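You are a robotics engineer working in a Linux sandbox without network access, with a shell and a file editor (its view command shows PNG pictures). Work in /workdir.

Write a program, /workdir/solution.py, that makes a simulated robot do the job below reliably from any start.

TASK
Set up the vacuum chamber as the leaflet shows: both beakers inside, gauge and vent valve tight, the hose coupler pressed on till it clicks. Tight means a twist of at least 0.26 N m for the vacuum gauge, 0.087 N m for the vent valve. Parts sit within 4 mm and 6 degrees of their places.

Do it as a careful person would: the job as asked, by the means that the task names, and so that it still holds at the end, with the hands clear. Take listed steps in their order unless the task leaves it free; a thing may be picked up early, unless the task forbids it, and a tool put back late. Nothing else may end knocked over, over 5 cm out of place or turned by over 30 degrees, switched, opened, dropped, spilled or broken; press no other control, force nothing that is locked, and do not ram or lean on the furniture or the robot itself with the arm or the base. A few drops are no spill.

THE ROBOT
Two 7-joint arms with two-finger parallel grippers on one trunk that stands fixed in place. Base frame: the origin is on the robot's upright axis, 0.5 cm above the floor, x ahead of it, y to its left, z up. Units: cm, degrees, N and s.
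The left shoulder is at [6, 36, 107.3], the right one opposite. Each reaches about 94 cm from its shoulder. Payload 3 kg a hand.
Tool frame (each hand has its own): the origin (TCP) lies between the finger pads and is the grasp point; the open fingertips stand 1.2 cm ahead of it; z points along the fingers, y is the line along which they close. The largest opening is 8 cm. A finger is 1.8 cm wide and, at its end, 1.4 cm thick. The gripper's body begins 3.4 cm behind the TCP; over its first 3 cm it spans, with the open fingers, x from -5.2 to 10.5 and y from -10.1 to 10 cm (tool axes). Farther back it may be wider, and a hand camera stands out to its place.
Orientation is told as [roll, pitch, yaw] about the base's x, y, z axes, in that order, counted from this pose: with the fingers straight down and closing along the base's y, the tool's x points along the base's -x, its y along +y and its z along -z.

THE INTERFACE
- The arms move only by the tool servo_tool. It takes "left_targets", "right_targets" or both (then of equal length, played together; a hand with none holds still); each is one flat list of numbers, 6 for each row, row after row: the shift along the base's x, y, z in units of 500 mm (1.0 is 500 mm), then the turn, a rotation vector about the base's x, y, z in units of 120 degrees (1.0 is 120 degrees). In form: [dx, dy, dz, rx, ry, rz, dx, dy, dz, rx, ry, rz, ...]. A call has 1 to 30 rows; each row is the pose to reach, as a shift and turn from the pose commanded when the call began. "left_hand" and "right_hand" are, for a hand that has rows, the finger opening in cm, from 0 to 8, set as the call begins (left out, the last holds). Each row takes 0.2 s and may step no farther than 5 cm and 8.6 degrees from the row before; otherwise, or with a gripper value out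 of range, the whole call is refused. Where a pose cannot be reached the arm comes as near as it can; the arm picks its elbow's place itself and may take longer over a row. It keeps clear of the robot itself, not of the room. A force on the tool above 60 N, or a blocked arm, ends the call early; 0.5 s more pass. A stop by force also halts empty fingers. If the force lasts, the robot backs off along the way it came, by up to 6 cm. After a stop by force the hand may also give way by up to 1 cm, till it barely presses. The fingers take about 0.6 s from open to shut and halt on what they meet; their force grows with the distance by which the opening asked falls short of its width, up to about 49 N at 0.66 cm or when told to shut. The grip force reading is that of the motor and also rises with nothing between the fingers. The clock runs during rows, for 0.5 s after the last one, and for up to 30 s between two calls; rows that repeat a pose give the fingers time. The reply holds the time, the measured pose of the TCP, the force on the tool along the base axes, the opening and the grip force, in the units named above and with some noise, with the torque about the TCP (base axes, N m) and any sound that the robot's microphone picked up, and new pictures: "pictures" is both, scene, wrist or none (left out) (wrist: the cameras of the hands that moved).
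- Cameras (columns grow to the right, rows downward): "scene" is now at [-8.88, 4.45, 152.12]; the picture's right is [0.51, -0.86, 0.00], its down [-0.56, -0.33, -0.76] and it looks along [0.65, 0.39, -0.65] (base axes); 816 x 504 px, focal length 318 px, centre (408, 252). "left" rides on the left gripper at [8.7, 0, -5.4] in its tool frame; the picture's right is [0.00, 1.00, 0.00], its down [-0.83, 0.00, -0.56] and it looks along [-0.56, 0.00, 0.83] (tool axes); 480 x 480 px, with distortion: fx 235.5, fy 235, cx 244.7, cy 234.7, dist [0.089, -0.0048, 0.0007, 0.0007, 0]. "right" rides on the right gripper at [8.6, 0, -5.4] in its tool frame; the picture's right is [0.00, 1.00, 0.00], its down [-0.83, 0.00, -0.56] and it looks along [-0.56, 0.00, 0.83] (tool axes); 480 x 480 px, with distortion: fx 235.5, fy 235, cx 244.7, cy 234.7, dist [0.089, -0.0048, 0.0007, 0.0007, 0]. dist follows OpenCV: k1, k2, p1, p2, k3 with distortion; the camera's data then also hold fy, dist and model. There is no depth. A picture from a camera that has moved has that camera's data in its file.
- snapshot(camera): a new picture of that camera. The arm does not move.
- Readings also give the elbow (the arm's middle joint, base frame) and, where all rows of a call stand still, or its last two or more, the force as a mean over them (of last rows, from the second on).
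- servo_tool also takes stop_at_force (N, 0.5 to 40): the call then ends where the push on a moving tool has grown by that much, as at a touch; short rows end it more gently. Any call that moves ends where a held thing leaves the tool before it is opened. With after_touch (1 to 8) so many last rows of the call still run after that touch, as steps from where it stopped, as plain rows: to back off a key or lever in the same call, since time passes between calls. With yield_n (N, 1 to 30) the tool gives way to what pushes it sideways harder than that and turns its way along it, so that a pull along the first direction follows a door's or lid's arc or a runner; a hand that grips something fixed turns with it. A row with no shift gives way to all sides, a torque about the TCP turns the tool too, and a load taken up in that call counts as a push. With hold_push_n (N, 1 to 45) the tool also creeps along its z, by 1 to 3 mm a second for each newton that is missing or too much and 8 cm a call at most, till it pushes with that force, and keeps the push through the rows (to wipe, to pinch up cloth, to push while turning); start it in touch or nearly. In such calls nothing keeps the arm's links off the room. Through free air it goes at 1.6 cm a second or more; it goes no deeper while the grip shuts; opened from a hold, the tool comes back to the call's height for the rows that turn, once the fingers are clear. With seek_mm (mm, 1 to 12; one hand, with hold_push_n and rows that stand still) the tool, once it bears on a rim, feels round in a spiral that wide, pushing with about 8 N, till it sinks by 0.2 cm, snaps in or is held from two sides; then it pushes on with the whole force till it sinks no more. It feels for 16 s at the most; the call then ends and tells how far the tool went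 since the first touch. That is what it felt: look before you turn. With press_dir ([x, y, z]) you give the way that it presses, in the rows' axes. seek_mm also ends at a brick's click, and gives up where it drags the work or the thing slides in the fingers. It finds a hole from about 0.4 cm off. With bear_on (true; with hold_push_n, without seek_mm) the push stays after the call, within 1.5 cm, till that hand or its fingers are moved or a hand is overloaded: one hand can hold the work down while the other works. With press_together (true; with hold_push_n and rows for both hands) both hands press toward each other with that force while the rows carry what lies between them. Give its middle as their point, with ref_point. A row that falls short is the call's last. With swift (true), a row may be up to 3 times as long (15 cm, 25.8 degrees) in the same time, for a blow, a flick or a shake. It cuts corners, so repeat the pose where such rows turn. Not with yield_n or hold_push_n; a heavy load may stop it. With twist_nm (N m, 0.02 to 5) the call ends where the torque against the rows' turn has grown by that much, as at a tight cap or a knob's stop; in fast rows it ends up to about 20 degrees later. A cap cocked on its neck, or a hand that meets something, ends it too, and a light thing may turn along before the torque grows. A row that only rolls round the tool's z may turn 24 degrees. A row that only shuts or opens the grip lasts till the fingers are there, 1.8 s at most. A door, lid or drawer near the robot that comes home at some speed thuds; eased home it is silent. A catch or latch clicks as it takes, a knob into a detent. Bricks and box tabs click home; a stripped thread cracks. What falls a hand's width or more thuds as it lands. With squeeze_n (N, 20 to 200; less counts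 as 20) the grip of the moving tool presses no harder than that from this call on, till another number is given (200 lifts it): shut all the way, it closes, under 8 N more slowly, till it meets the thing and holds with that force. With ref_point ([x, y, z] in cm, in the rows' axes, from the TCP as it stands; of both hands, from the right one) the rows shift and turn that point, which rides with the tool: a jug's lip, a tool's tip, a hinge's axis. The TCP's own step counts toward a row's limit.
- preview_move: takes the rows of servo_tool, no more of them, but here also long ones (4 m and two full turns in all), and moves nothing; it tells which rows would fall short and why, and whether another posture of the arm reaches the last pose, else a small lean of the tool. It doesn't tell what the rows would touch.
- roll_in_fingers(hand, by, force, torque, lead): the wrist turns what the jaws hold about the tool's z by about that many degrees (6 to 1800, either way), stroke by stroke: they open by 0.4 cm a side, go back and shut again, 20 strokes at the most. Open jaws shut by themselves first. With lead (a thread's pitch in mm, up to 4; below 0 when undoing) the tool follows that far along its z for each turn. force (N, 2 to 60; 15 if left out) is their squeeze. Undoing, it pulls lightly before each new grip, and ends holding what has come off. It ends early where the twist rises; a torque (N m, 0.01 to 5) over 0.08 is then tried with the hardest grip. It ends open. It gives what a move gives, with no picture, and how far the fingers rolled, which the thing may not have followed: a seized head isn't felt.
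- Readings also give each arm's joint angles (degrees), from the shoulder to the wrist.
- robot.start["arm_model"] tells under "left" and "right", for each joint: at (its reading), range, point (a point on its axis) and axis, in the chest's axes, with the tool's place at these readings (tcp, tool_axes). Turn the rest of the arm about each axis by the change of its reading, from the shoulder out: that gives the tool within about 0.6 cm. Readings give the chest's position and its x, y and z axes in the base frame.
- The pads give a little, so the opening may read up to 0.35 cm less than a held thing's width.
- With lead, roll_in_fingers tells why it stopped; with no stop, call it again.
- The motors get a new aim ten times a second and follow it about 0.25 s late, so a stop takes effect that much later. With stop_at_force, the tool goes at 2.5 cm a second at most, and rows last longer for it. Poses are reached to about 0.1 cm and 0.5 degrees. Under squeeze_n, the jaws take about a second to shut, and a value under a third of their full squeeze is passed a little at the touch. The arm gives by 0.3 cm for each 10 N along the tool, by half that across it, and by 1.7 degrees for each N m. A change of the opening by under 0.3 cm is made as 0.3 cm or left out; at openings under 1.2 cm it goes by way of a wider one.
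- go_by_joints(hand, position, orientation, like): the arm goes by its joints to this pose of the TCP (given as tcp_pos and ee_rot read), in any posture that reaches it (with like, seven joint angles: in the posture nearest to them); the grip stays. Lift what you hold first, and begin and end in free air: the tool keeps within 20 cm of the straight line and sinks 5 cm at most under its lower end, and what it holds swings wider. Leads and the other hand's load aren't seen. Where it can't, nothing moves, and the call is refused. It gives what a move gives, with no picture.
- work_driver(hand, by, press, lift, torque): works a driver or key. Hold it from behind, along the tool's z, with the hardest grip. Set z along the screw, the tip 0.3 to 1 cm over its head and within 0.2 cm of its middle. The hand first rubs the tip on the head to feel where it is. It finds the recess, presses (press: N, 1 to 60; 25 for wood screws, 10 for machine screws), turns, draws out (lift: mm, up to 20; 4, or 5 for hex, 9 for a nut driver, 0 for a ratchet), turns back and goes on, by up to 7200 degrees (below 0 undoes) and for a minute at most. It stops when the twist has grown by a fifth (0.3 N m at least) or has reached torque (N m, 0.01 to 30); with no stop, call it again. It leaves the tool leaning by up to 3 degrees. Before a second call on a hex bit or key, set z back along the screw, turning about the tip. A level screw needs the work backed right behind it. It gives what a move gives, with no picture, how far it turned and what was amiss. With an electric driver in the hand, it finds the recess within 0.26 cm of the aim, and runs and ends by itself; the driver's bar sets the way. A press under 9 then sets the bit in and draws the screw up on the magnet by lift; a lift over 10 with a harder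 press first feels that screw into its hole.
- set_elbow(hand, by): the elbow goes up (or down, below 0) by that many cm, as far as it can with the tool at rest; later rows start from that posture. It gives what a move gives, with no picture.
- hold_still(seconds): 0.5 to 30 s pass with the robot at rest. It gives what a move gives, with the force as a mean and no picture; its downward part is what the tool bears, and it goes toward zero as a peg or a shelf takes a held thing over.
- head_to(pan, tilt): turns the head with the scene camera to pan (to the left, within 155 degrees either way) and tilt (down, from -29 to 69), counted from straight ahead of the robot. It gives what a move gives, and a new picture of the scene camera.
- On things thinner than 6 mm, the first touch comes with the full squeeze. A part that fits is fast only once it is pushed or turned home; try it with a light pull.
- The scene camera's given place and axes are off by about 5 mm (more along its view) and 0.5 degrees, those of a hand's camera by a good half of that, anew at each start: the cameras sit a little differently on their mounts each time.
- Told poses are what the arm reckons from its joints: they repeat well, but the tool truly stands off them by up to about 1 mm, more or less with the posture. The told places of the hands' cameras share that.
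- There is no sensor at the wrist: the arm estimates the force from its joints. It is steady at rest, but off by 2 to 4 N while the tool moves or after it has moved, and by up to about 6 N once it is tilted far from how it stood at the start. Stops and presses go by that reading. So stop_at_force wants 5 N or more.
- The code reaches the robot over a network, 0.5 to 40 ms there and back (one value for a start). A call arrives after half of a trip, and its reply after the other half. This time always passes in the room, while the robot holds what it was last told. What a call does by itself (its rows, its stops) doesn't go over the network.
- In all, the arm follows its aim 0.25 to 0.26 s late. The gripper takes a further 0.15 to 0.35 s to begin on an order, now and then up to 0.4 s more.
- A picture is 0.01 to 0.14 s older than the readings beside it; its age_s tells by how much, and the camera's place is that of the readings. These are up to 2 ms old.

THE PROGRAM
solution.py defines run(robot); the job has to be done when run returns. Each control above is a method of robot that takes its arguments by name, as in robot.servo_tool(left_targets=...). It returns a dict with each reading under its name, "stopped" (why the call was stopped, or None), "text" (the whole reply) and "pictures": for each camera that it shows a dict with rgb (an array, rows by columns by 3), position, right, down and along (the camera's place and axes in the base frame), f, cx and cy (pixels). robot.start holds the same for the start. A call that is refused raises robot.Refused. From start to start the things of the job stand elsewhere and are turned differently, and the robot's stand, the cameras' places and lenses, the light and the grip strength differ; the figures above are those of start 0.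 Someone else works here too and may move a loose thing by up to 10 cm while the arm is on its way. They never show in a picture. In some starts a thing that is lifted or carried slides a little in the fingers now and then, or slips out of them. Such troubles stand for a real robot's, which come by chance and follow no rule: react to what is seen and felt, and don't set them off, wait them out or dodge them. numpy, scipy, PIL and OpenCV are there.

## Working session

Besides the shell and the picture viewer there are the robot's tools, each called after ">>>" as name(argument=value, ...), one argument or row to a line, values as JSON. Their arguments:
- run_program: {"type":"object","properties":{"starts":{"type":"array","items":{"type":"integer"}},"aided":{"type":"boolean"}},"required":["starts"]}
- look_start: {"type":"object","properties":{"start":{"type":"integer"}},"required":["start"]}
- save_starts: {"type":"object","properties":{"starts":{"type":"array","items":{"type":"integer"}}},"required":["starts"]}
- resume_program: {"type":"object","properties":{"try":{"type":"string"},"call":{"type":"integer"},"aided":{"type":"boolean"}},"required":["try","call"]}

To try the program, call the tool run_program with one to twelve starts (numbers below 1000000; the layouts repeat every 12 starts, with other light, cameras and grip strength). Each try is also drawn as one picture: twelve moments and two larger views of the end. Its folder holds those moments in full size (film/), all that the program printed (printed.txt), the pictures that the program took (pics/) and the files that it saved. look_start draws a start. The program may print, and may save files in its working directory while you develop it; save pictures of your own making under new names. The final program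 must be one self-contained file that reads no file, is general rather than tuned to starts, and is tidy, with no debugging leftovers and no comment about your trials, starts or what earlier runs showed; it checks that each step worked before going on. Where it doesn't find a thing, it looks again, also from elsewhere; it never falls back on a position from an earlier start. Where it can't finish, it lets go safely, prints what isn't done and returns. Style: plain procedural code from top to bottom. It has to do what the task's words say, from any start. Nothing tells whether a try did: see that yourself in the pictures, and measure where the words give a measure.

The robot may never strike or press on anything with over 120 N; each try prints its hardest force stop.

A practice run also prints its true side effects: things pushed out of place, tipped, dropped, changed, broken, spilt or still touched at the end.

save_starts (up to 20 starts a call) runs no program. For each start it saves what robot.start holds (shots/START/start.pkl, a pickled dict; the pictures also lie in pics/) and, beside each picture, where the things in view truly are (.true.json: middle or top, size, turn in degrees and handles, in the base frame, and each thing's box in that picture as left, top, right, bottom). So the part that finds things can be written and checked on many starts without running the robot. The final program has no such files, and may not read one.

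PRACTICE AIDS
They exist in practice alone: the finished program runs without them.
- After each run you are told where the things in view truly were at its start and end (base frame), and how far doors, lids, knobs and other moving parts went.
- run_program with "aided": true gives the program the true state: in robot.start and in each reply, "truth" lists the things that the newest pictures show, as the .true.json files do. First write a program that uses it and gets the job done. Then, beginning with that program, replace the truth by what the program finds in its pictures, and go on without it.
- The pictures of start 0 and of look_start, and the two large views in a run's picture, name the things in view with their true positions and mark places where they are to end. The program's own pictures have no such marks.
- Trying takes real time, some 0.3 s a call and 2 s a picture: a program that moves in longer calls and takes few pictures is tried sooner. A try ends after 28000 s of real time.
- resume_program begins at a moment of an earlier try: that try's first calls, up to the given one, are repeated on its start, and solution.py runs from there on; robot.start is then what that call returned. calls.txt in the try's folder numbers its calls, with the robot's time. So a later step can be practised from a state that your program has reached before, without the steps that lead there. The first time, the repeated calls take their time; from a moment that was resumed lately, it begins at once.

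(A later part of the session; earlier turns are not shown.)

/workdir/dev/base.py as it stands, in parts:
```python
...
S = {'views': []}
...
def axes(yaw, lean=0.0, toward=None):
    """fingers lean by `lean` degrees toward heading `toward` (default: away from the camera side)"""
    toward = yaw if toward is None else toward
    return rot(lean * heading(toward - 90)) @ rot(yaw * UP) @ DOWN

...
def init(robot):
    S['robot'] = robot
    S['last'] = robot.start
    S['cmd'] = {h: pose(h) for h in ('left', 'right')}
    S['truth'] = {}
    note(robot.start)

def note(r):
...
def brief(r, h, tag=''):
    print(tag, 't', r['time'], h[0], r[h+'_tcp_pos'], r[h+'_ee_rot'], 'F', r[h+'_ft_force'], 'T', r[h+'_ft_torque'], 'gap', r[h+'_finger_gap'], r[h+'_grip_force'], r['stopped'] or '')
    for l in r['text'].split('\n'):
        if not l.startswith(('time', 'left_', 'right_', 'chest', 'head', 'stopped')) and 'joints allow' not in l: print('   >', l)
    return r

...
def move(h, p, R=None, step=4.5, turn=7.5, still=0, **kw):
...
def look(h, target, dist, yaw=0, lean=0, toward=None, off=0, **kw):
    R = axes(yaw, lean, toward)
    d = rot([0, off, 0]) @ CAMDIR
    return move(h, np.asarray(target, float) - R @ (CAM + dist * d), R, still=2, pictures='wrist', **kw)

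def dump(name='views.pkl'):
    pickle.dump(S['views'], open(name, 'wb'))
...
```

```bash
cd /workdir/dev; cat > e10.py <<'EOF'
def run(robot):
    init(robot)
    T=74
    note(robot.head_to(pan=0,tilt=40))
    for h,s,mid in (('left',1,32),('right',-1,-18)):
        o='right' if h=='left' else 'left'
        move(o,[42,-s*48,112],axes(0))
        for (x,y,dist,yaw,lean) in [(70,26,42,20,-18),(72,0,34,0,15),(66,-4,30,75,-5),(70,4,42,0,-18),(66,-4,30,-85,-5),(68,-2,32,-160,-30),(70,-18,42,-20,-18)]:
            S['tag']=h[0]+str(yaw)
            r=look(h,[x,mid+s*y,T],dist,s*yaw,lean)
            brief(r,h,S['tag']); print(r[h+'_joint angles'],r[h+'_elbow'])
    for rows in ([0.1,0,0,0,0,0],[0.1,0,0,0,0,0,0.9,0,0,0,0,0],[0,0,0,0,0,1,0,0,0,0,0,1.4],[0,0,0,0,0,-1,0,0,0,0,0,-1.4,0,0,0,0,0,-2.4],[0,0,0,0,.7,0],[0,.9,0,0,0,0,0,1.6,0,0,0,0]):
        r=robot.preview_move(right_targets=rows); print(r)
    dump()
EOF
cat base.py e10.py > ../solution.py; grep -n "" ../runs/009_start7/printed.txt | cut -c1-170 | tail -50
```

```text
4:([67.1, -13.4, 81.0], 72.0, 0) ([67.1, -13.4, 77.3], -81.0, 0)
5:360:-0.03/81.76/15 390:0.06/81.74/15 420:-0.09/81.74/15 450:-0.21/81.71/14 480:-0.09/81.70/17 510:0.09/81.69/15
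6:([67.2, -13.6, 81.0], -109.0, 0) ([67.2, -13.6, 77.3], -82.0, 0)
7: t 226.2 r [67.18, -13.47, 81.15] [0.0, -0.3, -104.2] F [1.3, -1.4, 1.4] T [-0.21, 0.38, 0.0] gap 7.0 0.0 stopped in row 2 (right hand): the force on the tool passed it
8:   > stops so far: 1, the hardest at 60 N
9:540:0.00/81.63/14 570:0.02/81.63/14 600:-0.07/81.61/14 630:-0.04/81.59/16 660:0.06/81.58/14 690:0.01/81.56/13
10:([67.3, -13.2, 80.9], 71.0, 0) ([67.3, -13.3, 77.3], -76.0, 0)
11: t 247.9 r [67.27, -13.29, 81.07] [0.0, 0.1, -103.8] F [2.3, -2.2, 0.7] T [0.1, 0.54, -0.02] gap 7.0 0.0 stopped in row 2 (right hand): the force on the tool passed it
12:   > stops so far: 2, the hardest at 60 N
13:720:0.12/81.55/16 740:0.08/81.54/14 760:-0.18/81.54/15 780:0.03/81.52/14 800:-0.03/81.51/15 820:-0.11/81.51/14 840:-0.11/81.48/15 860:0.00/81.48/14
14:([67.4, -13.2, 80.8], -98.0, 0) ([67.4, -13.2, 77.3], -75.0, 0)
15:880:-0.03/81.08/16 900:0.01/81.07/12 920:0.02/81.05/18 940:0.10/81.04/17 960:0.00/81.04/12 980:0.02/81.02/18 1000:0.14/81.01/12 1020:0.06/81.00/12 1040:0.02/81.00/16
16:([67.7, -13.8, 80.8], -174.0, 0) ([67.7, -13.8, 77.3], -82.0, 0)
17:1060:0.04/81.04/15 1080:-0.05/81.04/16 1100:0.09/81.04/16 1120:-0.14/81.03/14 1140:-0.37/81.03/21 1160:-0.06/81.03/14 1180:-0.13/81.03/14 1200:-0.02/81.02/17 1220:0.05
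18:([67.6, -13.5, 80.8], 151.0, 0) ([67.6, -13.5, 77.3], -107.0, 0)
19:1240:-0.01/81.05/16 1260:-0.18/81.04/15 1280:-0.20/81.01/13 1300:-0.07/81.01/17 1320:0.05/81.00/19 1340:0.17/81.00/14 1360:1.07/81.00/18
20:([67.8, -13.8, 80.8], 126.0, 0) ([67.8, -13.8, 77.3], -108.0, 0)
21: t 366.1 r [67.57, -13.46, 80.98] [0.2, 0.2, -61.1] F [-5.5, -9.8, 35.1] T [0.03, 0.73, 1.82] gap 2.32 64.4 
22:   > stops so far: 2, the hardest at 60 N
23: t 367.2 r [67.66, -13.45, 80.99] [0.3, 0.1, -67.6] F [-1.9, -6.7, 34.6] T [-0.29, 0.86, 1.73] gap 2.44 64.2 
24:   > stops so far: 2, the hardest at 60 N
25: t 368.3 r [67.69, -13.38, 81.0] [0.2, 0.2, -73.9] F [1.1, -7.8, 35.2] T [0.01, 0.89, 1.67] gap 2.44 64.5 
26:   > stops so far: 2, the hardest at 60 N
27: t 369.6 r [67.67, -13.4, 81.0] [0.3, 0.2, -79.8] F [2.1, -7.4, 34.0] T [-0.25, 0.8, 1.64] gap 2.44 63.9 
28:   > stops so far: 2, the hardest at 60 N
29: t 370.7 r [67.68, -13.38, 81.0] [0.2, 0.4, -85.1] F [0.7, -6.5, 36.2] T [0.12, 1.09, 1.81] gap 2.48 64.6 
30:   > stops so far: 2, the hardest at 60 N
31: t 371.8 r [67.65, -13.42, 81.0] [0.3, 0.4, -91.1] F [-2.0, -8.4, 35.1] T [-0.03, 0.92, 1.91] gap 2.48 64.1 
32:   > stops so far: 2, the hardest at 60 N
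33: t 373.0 r [67.67, -13.37, 81.0] [0.3, 0.5, -96.9] F [-1.9, -7.3, 37.7] T [0.08, 0.58, 1.96] gap 2.48 64.0 
34:   > stops so far: 2, the hardest at 60 N
35: t 374.1 r [67.66, -13.39, 81.0] [0.2, 0.7, -103.5] F [1.9, -7.4, 33.6] T [0.0, 0.9, 1.82] gap 2.48 63.8 
36:   > stops so far: 2, the hardest at 60 N
37: t 375.2 r [67.64, -13.39, 81.0] [0.1, 0.8, -108.8] F [-2.2, -6.6, 37.6] T [-0.13, 0.78, 2.26] gap 2.52 64.0 
38:   > stops so far: 2, the hardest at 60 N
39: t 376.4 r [67.66, -13.4, 80.99] [0.0, 1.0, -115.3] F [4.4, -7.7, 33.9] T [0.51, 0.82, 1.56] gap 2.52 64.2 
40:   > stops so far: 2, the hardest at 60 N
41: t 377.5 r [67.64, -13.38, 80.99] [-0.1, 1.2, -122.0] F [-1.4, -6.7, 37.4] T [0.3, 0.73, 1.75] gap 2.52 64.1 
42:   > stops so far: 2, the hardest at 60 N
43: t 378.6 r [67.62, -13.36, 80.98] [-0.3, 1.1, -127.9] F [0.1, -5.1, 33.8] T [0.58, 0.6, 1.48] gap 2.52 64.5 
44:   > stops so far: 2, the hardest at 60 N
45: t 379.9 r [67.52, -13.43, 80.94] [-0.1, 1.0, -134.2] F [-0.3, -7.1, 35.3] T [0.26, 0.49, 0.81] gap 2.52 63.6 
46:   > stops so far: 2, the hardest at 60 N
47: t 380.6 r [67.53, -13.43, 80.94] [-0.2, 1.0, -134.3] F [-4.2, -3.8, 34.5] T [-0.27, 0.19, 1.95] gap 2.52 64.2 
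48:   > right hand out of reach, approached as far as the arm can: row 1 (row 1: joint 7 at its end (1 is at the shoulder); short by 0.0 cm and 1.0 degrees)
49:   > stops so far: 2, the hardest at 60 N
50: t 380.6 r [67.53, -13.43, 80.94] [-0.2, 1.0, -134.3] F [-4.2, -3.8, 34.5] T [-0.27, 0.19, 1.95] gap 2.52 64.2 
51:   > right hand out of reach, approached as far as the arm can: row 1 (row 1: joint 7 at its end (1 is at the shoulder); short by 0.0 cm and 1.0 degrees)
52:   > stops so far: 2, the hardest at 60 N
53:([67.3, -13.7, 80.8], 57.0, 0) ([67.3, -13.7, 77.3], -177.0, 0)
```

>>> run_program(
  starts=[24,25,26,27,28,29,30,43,32,33,34,35],
  aided=true,
)

```text
start 24: the program ran to its end; ended at 60 s after 25 calls; force stops 0; side effects: none; picture: runs/013_start24/film.png
truly, at the start (base frame, cm): vacuum pot middle [78.8, 37.1, 78.7], turned 113.0 degrees; cup carrier middle [56.3, 40.8, 78.0], turned 91.0 degrees; silicone beaker middle [67.0, 54.8, 77.5], turned -79.0 degrees; silicone beaker middle [75.3, 60.6, 77.5], turned 159.0 degrees; rim gasket middle [52.8, 68.3, 74.3], turned 10.0 degrees; chamber lid middle [65.8, 10.9, 76.5], turned -72.0 degrees; vacuum gauge middle [60.4, -15.2, 74.6], turned -43.0 degrees; vent valve middle [59.1, -5.9, 75.0], turned -41.0 degrees; hose coupler middle [72.4, -17.8, 77.5], turned -85.0 degrees; fittings holder middle [71.2, -11.1, 75.3], turned -85.0 degrees
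truly, at the end (base frame, cm): vacuum pot middle [78.8, 37.1, 78.7], turned 113.0 degrees; cup carrier middle [56.3, 40.8, 78.0], turned 91.0 degrees; silicone beaker middle [67.0, 54.8, 77.5], turned -79.0 degrees; silicone beaker middle [75.3, 60.6, 77.5], turned 159.0 degrees; rim gasket middle [52.8, 68.3, 74.3], turned 10.0 degrees; chamber lid middle [65.8, 10.9, 76.5], turned -72.0 degrees; vacuum gauge middle [60.4, -15.2, 74.6], turned -43.0 degrees; vent valve middle [59.1, -5.9, 75.0], turned -41.0 degrees; hose coupler middle [72.4, -17.8, 77.5], turned -85.0 degrees; fittings holder middle [71.2, -11.1, 75.3], turned -85.0 degrees; vacuum hose middle [94.7, 1.1, 74.7]
oot_top_z': [73.5, 75.7]}, {'name': 'vent valve', 'centre': [59.1, -5.9, 75.0], 'size': [3.0, 3.0, 4.8], 'yaw': -41.0, 'tilt': 90, 'foot_top_z': [73.5, 76.5]}, {'name': 'hose coupler', 'centre': [72.4, -17.8, 77.5], 'size': [2.1, 3.3, 4.0], 'yaw': -85.0, 'tilt': 0, 'foot_top_z': [75.5, 79.5]}, {'name': 'fittings holder', 'centre': [71.2, -11.1, 75.3], 'size': [16.4, 4.8, 3.6], 'yaw': -85.0, 'tilt': 0, 'foot_top_z': [73.5, 77.1]}, {'name': 'vacuum hose', 'centre': [94.7, 1.1, 74.7], 'corners': [[73.8, -17.7, 78.6], [111.0, 9.7, 76.5], [105.2, 18.6, 73.9], [73.8, -17.7, 78.6]], 'top_z': 78.7}], 'pictures': {}}
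{'stopped': None, 'text': 'right hand would fall short: row 1, 2 (row 1: the arm is stretched; short by 40.1 cm and 0.0 degrees; no clear posture reaches the last pose from here)', 'right hand would fall short': 'row 1, 2 (row 1: the arm is stretched; short by 40.1 cm and 0.0 degrees; no clear posture reaches the last pose from here)', 'truth': [{'name': 'vacuum pot', 'centre': [78.8, 37.1, 78.7], 'size': [17.2, 17.2, 10.5], 'yaw': 113.0, 'tilt': 0, 'foot_top_z': [73.5, 84.0]}, {'name': 'cup carrier', 'centre': [56.3, 40.8, 78.0], 'size': [15.9, 15.9, 9.0], 'yaw': 91.0, 'tilt': 0, 'foot_top_z': [73.5, 82.5]}, {'name': 'silicone beaker', 'centre': [67.0, 54.8, 77.5], 'size': [5.2, 4.9, 8.0], 'yaw': -79.0, 'tilt': 0, 'foot_top_z': [73.5, 81.5]}, {'name': 'silicone beaker', 'centre': [75.3, 60.6, 77.5], 'size': [5.2, 4.9, 8.0], 'yaw': 159.0, 'tilt': 0, 'foot_top_z': [73.5, 81.5]}, {'name': 'rim gasket', 'centre': [52.8, 68.3, 74.3], 'size': [18.6, 18.6, 1.6], 'yaw': 10.0, 'tilt': 0, 'foot_top_z': [73.5, 75.1]}, {'name': 'chamber lid', 'centre': [65.8, 10.9, 76.5], 'size': [19.2, 19.2, 6.0], 'yaw': -72.0, 'tilt': 0, 'foot_top_z': [73.5, 79.5]}, {'name': 'vacuum gauge', 'centre': [60.4, -15.2, 74.6], 'size': [5.0, 2.2, 7.3], 'yaw': -43.0, 'tilt': 90, 'foot_top_z': [73.5, 75.7]}, {'name': 'vent valve', 'centre': [59.1, -5.9, 75.0], 'size': [3.0, 3.0, 4.8], 'yaw': -41.0, 'tilt': 90, 'foot_top_z': [73.5, 76.5]}, {'name': 'hose coupler', 'centre': [72.4, -17.8, 77.5], 'size': [2.1, 3.3, 4.0], 'yaw': -85.0, 'tilt': 0, 'foot_top_z': [75.5, 79.5]}, {'name': 'fittings holder', 'centre': [71.2, -11.1, 75.3], 'size': [16.4, 4.8, 3.6], 'yaw': -85.0, 'tilt': 0, 'foot_top_z': [73.5, 77.1]}, {'name': 'vacuum hose', 'centre': [94.7, 1.1, 74.7], 'corners': [[73.8, -17.7, 78.6], [111.0, 9.7,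 76.5], [105.2, 18.6, 73.9], [73.8, -17.7, 78.6]], 'top_z': 78.7}], 'pictures': {}}

start 25: the program ran to its end; ended at 60 s after 25 calls; force stops 0; side effects: none; picture: runs/013_start25/film.png
truly, at the start (base frame, cm): vacuum pot middle [87.6, 8.5, 78.7], turned -82.0 degrees; cup carrier middle [64.9, 11.3, 78.0], turned 13.0 degrees; silicone beaker middle [74.2, 27.2, 77.5], turned -54.0 degrees; silicone beaker middle [81.8, 44.0, 77.5], turned 178.0 degrees; rim gasket middle [65.9, 42.9, 74.3], turned -78.0 degrees; chamber lid middle [70.3, -8.5, 76.5], turned -83.0 degrees; vacuum gauge middle [77.9, -39.8, 74.6], turned -21.0 degrees; vent valve middle [65.9, -24.6, 75.0], turned 81.0 degrees; hose coupler middle [76.5, -34.2, 77.5], turned -87.0 degrees; fittings holder middle [75.6, -27.4, 75.3], turned -87.0 degrees
truly, at the end (base frame, cm): vacuum pot middle [87.6, 8.5, 78.7], turned -82.0 degrees; cup carrier middle [64.9, 11.3, 78.0], turned 13.0 degrees; silicone beaker middle [74.2, 27.2, 77.5], turned -54.0 degrees; silicone beaker middle [81.8, 44.0, 77.5], turned 178.0 degrees; rim gasket middle [65.9, 42.9, 74.3], turned -78.0 degrees; chamber lid middle [70.3, -8.5, 76.5], turned -83.0 degrees; vacuum gauge middle [77.9, -39.8, 74.6], turned -21.0 degrees; vent valve middle [65.9, -24.6, 75.0], turned 81.0 degrees; hose coupler middle [76.5, -34.2, 77.5], turned -87.0 degrees; fittings holder middle [75.6, -27.4, 75.3], turned -87.0 degrees
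.3], 'size': [18.6, 18.6, 1.6], 'yaw': -78.0, 'tilt': 0, 'foot_top_z': [73.5, 75.1]}, {'name': 'chamber lid', 'centre': [70.3, -8.5, 76.5], 'size': [19.2, 19.2, 6.0], 'yaw': -83.0, 'tilt': 0, 'foot_top_z': [73.5, 79.5]}, {'name': 'vacuum gauge', 'centre': [77.9, -39.8, 74.6], 'size': [5.0, 2.2, 7.3], 'yaw': -21.0, 'tilt': 90, 'foot_top_z': [73.5, 75.7]}, {'name': 'vent valve', 'centre': [65.9, -24.6, 75.0], 'size': [3.0, 3.0, 4.8], 'yaw': 81.0, 'tilt': 90, 'foot_top_z': [73.5, 76.5]}, {'name': 'hose coupler', 'centre': [76.5, -34.2, 77.5], 'size': [2.1, 3.3, 4.0], 'yaw': -87.0, 'tilt': 0, 'foot_top_z': [75.5, 79.5]}, {'name': 'fittings holder', 'centre': [75.6, -27.4, 75.3], 'size': [16.4, 4.8, 3.6], 'yaw': -87.0, 'tilt': 0, 'foot_top_z': [73.5, 77.1]}], 'pictures': {}}
{'stopped': None, 'text': 'right hand would fall short: row 1, 2 (row 1: the arm is stretched; short by 40.1 cm and 0.0 degrees; no clear posture reaches the last pose from here)', 'right hand would fall short': 'row 1, 2 (row 1: the arm is stretched; short by 40.1 cm and 0.0 degrees; no clear posture reaches the last pose from here)', 'truth': [{'name': 'vacuum pot', 'centre': [87.6, 8.5, 78.7], 'size': [17.2, 17.2, 10.5], 'yaw': -82.0, 'tilt': 0, 'foot_top_z': [73.5, 84.0]}, {'name': 'cup carrier', 'centre': [64.9, 11.3, 78.0], 'size': [15.9, 15.9, 9.0], 'yaw': 13.0, 'tilt': 0, 'foot_top_z': [73.5, 82.5]}, {'name': 'silicone beaker', 'centre': [74.2, 27.2, 77.5], 'size': [5.2, 4.9, 8.0], 'yaw': -54.0, 'tilt': 0, 'foot_top_z': [73.5, 81.5]}, {'name': 'silicone beaker', 'centre': [81.8, 44.0, 77.5], 'size': [5.2, 4.9, 8.0], 'yaw': 178.0, 'tilt': 0, 'foot_top_z': [73.5, 81.5]}, {'name': 'rim gasket', 'centre': [65.9, 42.9, 74.3], 'size': [18.6, 18.6, 1.6], 'yaw': -78.0, 'tilt': 0, 'foot_top_z': [73.5, 75.1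]}, {'name': 'chamber lid', 'centre': [70.3, -8.5, 76.5], 'size': [19.2, 19.2, 6.0], 'yaw': -83.0, 'tilt': 0, 'foot_top_z': [73.5, 79.5]}, {'name': 'vacuum gauge', 'centre': [77.9, -39.8, 74.6], 'size': [5.0, 2.2, 7.3], 'yaw': -21.0, 'tilt': 90, 'foot_top_z': [73.5, 75.7]}, {'name': 'vent valve', 'centre': [65.9, -24.6, 75.0], 'size': [3.0, 3.0, 4.8], 'yaw': 81.0, 'tilt': 90, 'foot_top_z': [73.5, 76.5]}, {'name': 'hose coupler', 'centre': [76.5, -34.2, 77.5], 'size': [2.1, 3.3, 4.0], 'yaw': -87.0, 'tilt': 0, 'foot_top_z': [75.5, 79.5]}, {'name': 'fittings holder', 'centre': [75.6, -27.4, 75.3], 'size': [16.4, 4.8, 3.6], 'yaw': -87.0, 'tilt': 0, 'foot_top_z': [73.5, 77.1]}], 'pictures': {}}

start 26: the program ran to its end; ended at 58 s after 25 calls; force stops 0; side effects: none; picture: runs/013_start26/film.png
truly, at the start (base frame, cm): vacuum pot middle [86.8, 5.8, 79.6], turned -93.0 degrees; cup carrier middle [61.1, 15.4, 78.9], turned -173.0 degrees; silicone beaker middle [78.5, 22.0, 78.4], turned -22.0 degrees; silicone beaker middle [69.7, 35.7, 78.4], turned 14.0 degrees; rim gasket middle [65.7, 50.4, 75.2], turned 99.0 degrees; chamber lid middle [70.1, -10.8, 77.4], turned -79.0 degrees; vacuum gauge middle [66.0, -28.0, 75.5], turned 12.0 degrees; vent valve middle [79.0, -47.4, 75.9], turned 80.0 degrees; hose coupler middle [78.1, -36.4, 78.4], turned -71.0 degrees; fittings holder middle [75.7, -30.1, 76.2], turned -73.0 degrees
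truly, at the end (base frame, cm): vacuum pot middle [86.8, 5.8, 79.6], turned -93.0 degrees; cup carrier middle [61.1, 15.4, 78.9], turned -173.0 degrees; silicone beaker middle [78.5, 22.0, 78.4], turned -22.0 degrees; silicone beaker middle [69.7, 35.7, 78.4], turned 14.0 degrees; rim gasket middle [65.7, 50.4, 75.2], turned 99.0 degrees; chamber lid middle [70.1, -10.8, 77.4], turned -79.0 degrees; vacuum gauge middle [66.0, -28.0, 75.5], turned 12.0 degrees; hose coupler middle [78.1, -36.4, 78.4], turned -71.0 degrees; fittings holder middle [75.7, -30.1, 76.2], turned -73.0 degrees
5.2], 'size': [18.6, 18.6, 1.6], 'yaw': 99.0, 'tilt': 0, 'foot_top_z': [74.4, 76.0]}, {'name': 'chamber lid', 'centre': [70.1, -10.8, 77.4], 'size': [19.2, 19.2, 6.0], 'yaw': -79.0, 'tilt': 0, 'foot_top_z': [74.4, 80.4]}, {'name': 'vacuum gauge', 'centre': [66.0, -28.0, 75.5], 'size': [5.0, 2.2, 7.3], 'yaw': 12.0, 'tilt': 90, 'foot_top_z': [74.4, 76.6]}, {'name': 'vent valve', 'centre': [79.0, -47.4, 75.9], 'size': [3.0, 3.0, 4.8], 'yaw': 80.0, 'tilt': 90, 'foot_top_z': [74.4, 77.4]}, {'name': 'hose coupler', 'centre': [78.1, -36.4, 78.4], 'size': [2.1, 3.3, 4.0], 'yaw': -71.0, 'tilt': 0, 'foot_top_z': [76.4, 80.4]}, {'name': 'fittings holder', 'centre': [75.7, -30.1, 76.2], 'size': [16.4, 4.8, 3.6], 'yaw': -73.0, 'tilt': 0, 'foot_top_z': [74.4, 78.0]}], 'pictures': {}}
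{'stopped': None, 'text': 'right hand would fall short: row 1, 2 (row 1: the arm is stretched; short by 40.1 cm and 0.0 degrees; no clear posture reaches the last pose from here)', 'right hand would fall short': 'row 1, 2 (row 1: the arm is stretched; short by 40.1 cm and 0.0 degrees; no clear posture reaches the last pose from here)', 'truth': [{'name': 'vacuum pot', 'centre': [86.8, 5.8, 79.6], 'size': [17.2, 17.2, 10.5], 'yaw': -93.0, 'tilt': 0, 'foot_top_z': [74.4, 84.9]}, {'name': 'cup carrier', 'centre': [61.1, 15.4, 78.9], 'size': [15.9, 15.9, 9.0], 'yaw': -173.0, 'tilt': 0, 'foot_top_z': [74.4, 83.4]}, {'name': 'silicone beaker', 'centre': [78.5, 22.0, 78.4], 'size': [5.2, 4.9, 8.0], 'yaw': -22.0, 'tilt': 0, 'foot_top_z': [74.4, 82.4]}, {'name': 'silicone beaker', 'centre': [69.7, 35.7, 78.4], 'size': [5.2, 4.9, 8.0], 'yaw': 14.0, 'tilt': 0, 'foot_top_z': [74.4, 82.4]}, {'name': 'rim gasket', 'centre': [65.7, 50.4, 75.2], 'size': [18.6, 18.6, 1.6], 'yaw': 99.0, 'tilt': 0, 'foot_top_z': [74.4, 76.0]}, {'name': 'chamber lid', 'centre': [70.1, -10.8, 77.4], 'size': [19.2, 19.2, 6.0], 'yaw': -79.0, 'tilt': 0, 'foot_top_z': [74.4, 80.4]}, {'name': 'vacuum gauge', 'centre': [66.0, -28.0, 75.5], 'size': [5.0, 2.2, 7.3], 'yaw': 12.0, 'tilt': 90, 'foot_top_z': [74.4, 76.6]}, {'name': 'vent valve', 'centre': [79.0, -47.4, 75.9], 'size': [3.0, 3.0, 4.8], 'yaw': 80.0, 'tilt': 90, 'foot_top_z': [74.4, 77.4]}, {'name': 'hose coupler', 'centre': [78.1, -36.4, 78.4], 'size': [2.1, 3.3, 4.0], 'yaw': -71.0, 'tilt': 0, 'foot_top_z': [76.4, 80.4]}, {'name': 'fittings holder', 'centre': [75.7, -30.1, 76.2], 'size': [16.4, 4.8, 3.6], 'yaw': -73.0, 'tilt': 0, 'foot_top_z': [74.4, 78.0]}], 'pictures': {}}

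start 27: the program ran to its end; ended at 59 s after 25 calls; force stops 0; side effects: none; picture: runs/013_start27/film.png
truly, at the start (base frame, cm): vacuum pot middle [85.7, 3.6, 78.5], turned -84.0 degrees; cup carrier middle [63.2, 20.4, 77.8], turned 90.0 degrees; silicone beaker middle [85.2, 38.6, 77.3], turned 4.0 degrees; silicone beaker middle [81.5, 21.6, 77.3], turned -98.0 degrees; rim gasket middle [57.1, 45.8, 74.1], turned 85.0 degrees; chamber lid middle [67.0, -8.8, 76.3], turned -81.0 degrees; vacuum gauge middle [64.1, -26.5, 74.4], turned 155.0 degrees; vent valve middle [69.7, -44.4, 74.8], turned -66.0 degrees; hose coupler middle [74.8, -38.5, 77.3], turned -77.0 degrees; fittings holder middle [72.7, -32.0, 75.1], turned -77.0 degrees
truly, at the end (base frame, cm): vacuum pot middle [85.7, 3.6, 78.5], turned -84.0 degrees; cup carrier middle [63.2, 20.4, 77.8], turned 90.0 degrees; silicone beaker middle [85.2, 38.6, 77.3], turned 4.0 degrees; silicone beaker middle [81.5, 21.6, 77.3], turned -98.0 degrees; rim gasket middle [57.1, 45.8, 74.1], turned 85.0 degrees; chamber lid middle [67.0, -8.8, 76.3], turned -81.0 degrees; vacuum gauge middle [64.1, -26.5, 74.4], turned 155.0 degrees; vent valve middle [69.7, -44.4, 74.8], turned -66.0 degrees; hose coupler middle [74.8, -38.5, 77.3], turned -77.0 degrees; fittings holder middle [72.7, -32.0, 75.1], turned -77.0 degrees
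74.1], 'size': [18.6, 18.6, 1.6], 'yaw': 85.0, 'tilt': 0, 'foot_top_z': [73.3, 74.9]}, {'name': 'chamber lid', 'centre': [67.0, -8.8, 76.3], 'size': [19.2, 19.2, 6.0], 'yaw': -81.0, 'tilt': 0, 'foot_top_z': [73.3, 79.3]}, {'name': 'vacuum gauge', 'centre': [64.1, -26.5, 74.4], 'size': [5.0, 2.2, 7.3], 'yaw': 155.0, 'tilt': 90, 'foot_top_z': [73.3, 75.5]}, {'name': 'vent valve', 'centre': [69.7, -44.4, 74.8], 'size': [3.0, 3.0, 4.8], 'yaw': -66.0, 'tilt': 90, 'foot_top_z': [73.3, 76.3]}, {'name': 'hose coupler', 'centre': [74.8, -38.5, 77.3], 'size': [2.1, 3.3, 4.0], 'yaw': -77.0, 'tilt': 0, 'foot_top_z': [75.3, 79.3]}, {'name': 'fittings holder', 'centre': [72.7, -32.0, 75.1], 'size': [16.4, 4.8, 3.6], 'yaw': -77.0, 'tilt': 0, 'foot_top_z': [73.3, 76.9]}], 'pictures': {}}
{'stopped': None, 'text': 'right hand would fall short: row 1, 2 (row 1: the arm is stretched; short by 40.1 cm and 0.0 degrees; no clear posture reaches the last pose from here)', 'right hand would fall short': 'row 1, 2 (row 1: the arm is stretched; short by 40.1 cm and 0.0 degrees; no clear posture reaches the last pose from here)', 'truth': [{'name': 'vacuum pot', 'centre': [85.7, 3.6, 78.5], 'size': [17.2, 17.2, 10.5], 'yaw': -84.0, 'tilt': 0, 'foot_top_z': [73.3, 83.8]}, {'name': 'cup carrier', 'centre': [63.2, 20.4, 77.8], 'size': [15.9, 15.9, 9.0], 'yaw': 90.0, 'tilt': 0, 'foot_top_z': [73.3, 82.3]}, {'name': 'silicone beaker', 'centre': [85.2, 38.6, 77.3], 'size': [5.2, 4.9, 8.0], 'yaw': 4.0, 'tilt': 0, 'foot_top_z': [73.3, 81.3]}, {'name': 'silicone beaker', 'centre': [81.5, 21.6, 77.3], 'size': [5.2, 4.9, 8.0], 'yaw': -98.0, 'tilt': 0, 'foot_top_z': [73.3, 81.3]}, {'name': 'rim gasket', 'centre': [57.1, 45.8, 74.1], 'size': [18.6, 18.6, 1.6], 'yaw': 85.0, 'tilt': 0, 'foot_top_z': [73.3, 74.9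]}, {'name': 'chamber lid', 'centre': [67.0, -8.8, 76.3], 'size': [19.2, 19.2, 6.0], 'yaw': -81.0, 'tilt': 0, 'foot_top_z': [73.3, 79.3]}, {'name': 'vacuum gauge', 'centre': [64.1, -26.5, 74.4], 'size': [5.0, 2.2, 7.3], 'yaw': 155.0, 'tilt': 90, 'foot_top_z': [73.3, 75.5]}, {'name': 'vent valve', 'centre': [69.7, -44.4, 74.8], 'size': [3.0, 3.0, 4.8], 'yaw': -66.0, 'tilt': 90, 'foot_top_z': [73.3, 76.3]}, {'name': 'hose coupler', 'centre': [74.8, -38.5, 77.3], 'size': [2.1, 3.3, 4.0], 'yaw': -77.0, 'tilt': 0, 'foot_top_z': [75.3, 79.3]}, {'name': 'fittings holder', 'centre': [72.7, -32.0, 75.1], 'size': [16.4, 4.8, 3.6], 'yaw': -77.0, 'tilt': 0, 'foot_top_z': [73.3, 76.9]}], 'pictures': {}}

start 28: the program ran to its end; ended at 59 s after 25 calls; force stops 0; side effects: none; picture: runs/013_start28/film.png
truly, at the start (base frame, cm): vacuum pot middle [83.3, 18.9, 79.5], turned -173.0 degrees; cup carrier middle [63.6, 21.4, 78.7], turned -85.0 degrees; silicone beaker middle [69.9, 7.7, 78.2], turned 150.0 degrees; silicone beaker middle [82.5, 36.1, 78.2], turned 42.0 degrees; rim gasket middle [62.8, 46.3, 75.0], turned -79.0 degrees; chamber lid middle [72.2, -8.7, 77.2], turned -80.0 degrees; vacuum gauge middle [61.8, -34.9, 75.3], turned 113.0 degrees; vent valve middle [68.1, -44.6, 75.7], turned -169.0 degrees; hose coupler middle [68.7, -38.9, 78.2], turned -86.0 degrees; fittings holder middle [67.7, -32.1, 76.0], turned -86.0 degrees; vacuum hose middle [94.4, -23.7, 75.5]
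truly, at the end (base frame, cm): vacuum pot middle [83.3, 18.9, 79.5], turned -173.0 degrees; cup carrier middle [63.6, 21.4, 78.7], turned -85.0 degrees; silicone beaker middle [69.9, 7.7, 78.2], turned 150.0 degrees; silicone beaker middle [82.5, 36.1, 78.2], turned 42.0 degrees; rim gasket middle [62.8, 46.3, 75.0], turned -79.0 degrees; chamber lid middle [72.2, -8.7, 77.2], turned -80.0 degrees; vacuum gauge middle [61.8, -34.9, 75.3], turned 113.0 degrees; vent valve middle [68.1, -44.6, 75.7], turned -169.0 degrees; hose coupler middle [68.7, -38.9, 78.2], turned -86.0 degrees; fittings holder middle [67.7, -32.1, 76.0], turned -86.0 degrees
'size': [18.6, 18.6, 1.6], 'yaw': -79.0, 'tilt': 0, 'foot_top_z': [74.2, 75.8]}, {'name': 'chamber lid', 'centre': [72.2, -8.7, 77.2], 'size': [19.2, 19.2, 6.0], 'yaw': -80.0, 'tilt': 0, 'foot_top_z': [74.2, 80.2]}, {'name': 'vacuum gauge', 'centre': [61.8, -34.9, 75.3], 'size': [5.0, 2.2, 7.3], 'yaw': 113.0, 'tilt': 90, 'foot_top_z': [74.2, 76.4]}, {'name': 'vent valve', 'centre': [68.1, -44.6, 75.7], 'size': [3.0, 3.0, 4.8], 'yaw': -169.0, 'tilt': 90, 'foot_top_z': [74.2, 77.2]}, {'name': 'hose coupler', 'centre': [68.7, -38.9, 78.2], 'size': [2.1, 3.3, 4.0], 'yaw': -86.0, 'tilt': 0, 'foot_top_z': [76.2, 80.2]}, {'name': 'fittings holder', 'centre': [67.7, -32.1, 76.0], 'size': [16.4, 4.8, 3.6], 'yaw': -86.0, 'tilt': 0, 'foot_top_z': [74.2, 77.8]}], 'pictures': {}}
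{'stopped': None, 'text': 'right hand would fall short: row 1, 2 (row 1: the arm is stretched; short by 40.1 cm and 0.0 degrees; no clear posture reaches the last pose from here)', 'right hand would fall short': 'row 1, 2 (row 1: the arm is stretched; short by 40.1 cm and 0.0 degrees; no clear posture reaches the last pose from here)', 'truth': [{'name': 'vacuum pot', 'centre': [83.3, 18.9, 79.5], 'size': [17.2, 17.2, 10.5], 'yaw': -173.0, 'tilt': 0, 'foot_top_z': [74.2, 84.7]}, {'name': 'cup carrier', 'centre': [63.6, 21.4, 78.7], 'size': [15.9, 15.9, 9.0], 'yaw': -85.0, 'tilt': 0, 'foot_top_z': [74.2, 83.2]}, {'name': 'silicone beaker', 'centre': [69.9, 7.7, 78.2], 'size': [5.2, 4.9, 8.0], 'yaw': 150.0, 'tilt': 0, 'foot_top_z': [74.2, 82.2]}, {'name': 'silicone beaker', 'centre': [82.5, 36.1, 78.2], 'size': [5.2, 4.9, 8.0], 'yaw': 42.0, 'tilt': 0, 'foot_top_z': [74.2, 82.2]}, {'name': 'rim gasket', 'centre': [62.8, 46.3, 75.0], 'size': [18.6, 18.6, 1.6], 'yaw': -79.0, 'tilt': 0, 'foot_top_z': [74.2, 75.8]}, {'name': 'chamber lid', 'centre': [72.2, -8.7, 77.2], 'size': [19.2, 19.2, 6.0], 'yaw': -80.0, 'tilt': 0, 'foot_top_z': [74.2, 80.2]}, {'name': 'vacuum gauge', 'centre': [61.8, -34.9, 75.3], 'size': [5.0, 2.2, 7.3], 'yaw': 113.0, 'tilt': 90, 'foot_top_z': [74.2, 76.4]}, {'name': 'vent valve', 'centre': [68.1, -44.6, 75.7], 'size': [3.0, 3.0, 4.8], 'yaw': -169.0, 'tilt': 90, 'foot_top_z': [74.2, 77.2]}, {'name': 'hose coupler', 'centre': [68.7, -38.9, 78.2], 'size': [2.1, 3.3, 4.0], 'yaw': -86.0, 'tilt': 0, 'foot_top_z': [76.2, 80.2]}, {'name': 'fittings holder', 'centre': [67.7, -32.1, 76.0], 'size': [16.4, 4.8, 3.6], 'yaw': -86.0, 'tilt': 0, 'foot_top_z': [74.2, 77.8]}], 'pictures': {}}

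start 29: the program ran to its end; ended at 60 s after 25 calls; force stops 0; side effects: none; picture: runs/013_start29/film.png
truly, at the start (base frame, cm): vacuum pot middle [86.5, 2.0, 79.3], turned -77.0 degrees; cup carrier middle [65.3, 15.0, 78.6], turned -97.0 degrees; silicone beaker middle [60.4, 28.9, 78.1], turned -101.0 degrees; silicone beaker middle [82.1, 18.1, 78.1], turned 33.0 degrees; rim gasket middle [60.8, 45.4, 74.9], turned 76.0 degrees; chamber lid middle [65.4, -11.2, 77.1], turned -92.0 degrees; vacuum gauge middle [54.5, -24.5, 75.2], turned 148.0 degrees; vent valve middle [57.6, -45.6, 75.6], turned 16.0 degrees; hose coupler middle [66.0, -41.8, 78.1], turned -96.0 degrees; fittings holder middle [66.2, -35.0, 75.9], turned -96.0 degrees
truly, at the end (base frame, cm): vacuum pot middle [86.5, 2.0, 79.3], turned -77.0 degrees; cup carrier middle [65.3, 15.0, 78.6], turned -97.0 degrees; silicone beaker middle [60.4, 28.9, 78.1], turned -101.0 degrees; silicone beaker middle [82.1, 18.1, 78.1], turned 33.0 degrees; rim gasket middle [60.8, 45.4, 74.9], turned 76.0 degrees; chamber lid middle [65.4, -11.2, 77.1], turned -92.0 degrees; vacuum gauge middle [54.5, -24.5, 75.2], turned 148.0 degrees; vent valve middle [57.6, -45.6, 75.6], turned 16.0 degrees; hose coupler middle [66.0, -41.8, 78.1], turned -96.0 degrees
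28.9, 78.1], 'size': [5.2, 4.9, 8.0], 'yaw': -101.0, 'tilt': 0, 'foot_top_z': [74.1, 82.1]}, {'name': 'silicone beaker', 'centre': [82.1, 18.1, 78.1], 'size': [5.2, 4.9, 8.0], 'yaw': 33.0, 'tilt': 0, 'foot_top_z': [74.1, 82.1]}, {'name': 'rim gasket', 'centre': [60.8, 45.4, 74.9], 'size': [18.6, 18.6, 1.6], 'yaw': 76.0, 'tilt': 0, 'foot_top_z': [74.1, 75.7]}, {'name': 'chamber lid', 'centre': [65.4, -11.2, 77.1], 'size': [19.2, 19.2, 6.0], 'yaw': -92.0, 'tilt': 0, 'foot_top_z': [74.1, 80.1]}, {'name': 'vacuum gauge', 'centre': [54.5, -24.5, 75.2], 'size': [5.0, 2.2, 7.3], 'yaw': 148.0, 'tilt': 90, 'foot_top_z': [74.1, 76.3]}, {'name': 'vent valve', 'centre': [57.6, -45.6, 75.6], 'size': [3.0, 3.0, 4.8], 'yaw': 16.0, 'tilt': 90, 'foot_top_z': [74.1, 77.1]}, {'name': 'hose coupler', 'centre': [66.0, -41.8, 78.1], 'size': [2.1, 3.3, 4.0], 'yaw': -96.0, 'tilt': 0, 'foot_top_z': [76.1, 80.1]}], 'pictures': {}}
{'stopped': None, 'text': 'right hand would fall short: row 1, 2 (row 1: the arm is stretched; short by 40.0 cm and 0.0 degrees; no clear posture reaches the last pose from here)', 'right hand would fall short': 'row 1, 2 (row 1: the arm is stretched; short by 40.0 cm and 0.0 degrees; no clear posture reaches the last pose from here)', 'truth': [{'name': 'vacuum pot', 'centre': [86.5, 2.0, 79.3], 'size': [17.2, 17.2, 10.5], 'yaw': -77.0, 'tilt': 0, 'foot_top_z': [74.1, 84.6]}, {'name': 'cup carrier', 'centre': [65.3, 15.0, 78.6], 'size': [15.9, 15.9, 9.0], 'yaw': -97.0, 'tilt': 0, 'foot_top_z': [74.1, 83.1]}, {'name': 'silicone beaker', 'centre': [60.4, 28.9, 78.1], 'size': [5.2, 4.9, 8.0], 'yaw': -101.0, 'tilt': 0, 'foot_top_z': [74.1, 82.1]}, {'name': 'silicone beaker', 'centre': [82.1, 18.1, 78.1], 'size': [5.2, 4.9, 8.0], 'yaw': 33.0, 'tilt': 0, 'foot_top_z': [74.1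, 82.1]}, {'name': 'rim gasket', 'centre': [60.8, 45.4, 74.9], 'size': [18.6, 18.6, 1.6], 'yaw': 76.0, 'tilt': 0, 'foot_top_z': [74.1, 75.7]}, {'name': 'chamber lid', 'centre': [65.4, -11.2, 77.1], 'size': [19.2, 19.2, 6.0], 'yaw': -92.0, 'tilt': 0, 'foot_top_z': [74.1, 80.1]}, {'name': 'vacuum gauge', 'centre': [54.5, -24.5, 75.2], 'size': [5.0, 2.2, 7.3], 'yaw': 148.0, 'tilt': 90, 'foot_top_z': [74.1, 76.3]}, {'name': 'vent valve', 'centre': [57.6, -45.6, 75.6], 'size': [3.0, 3.0, 4.8], 'yaw': 16.0, 'tilt': 90, 'foot_top_z': [74.1, 77.1]}, {'name': 'hose coupler', 'centre': [66.0, -41.8, 78.1], 'size': [2.1, 3.3, 4.0], 'yaw': -96.0, 'tilt': 0, 'foot_top_z': [76.1, 80.1]}], 'pictures': {}}

start 30: the program ran to its end; ended at 57 s after 25 calls; force stops 0; side effects: none; picture: runs/013_start30/film.png
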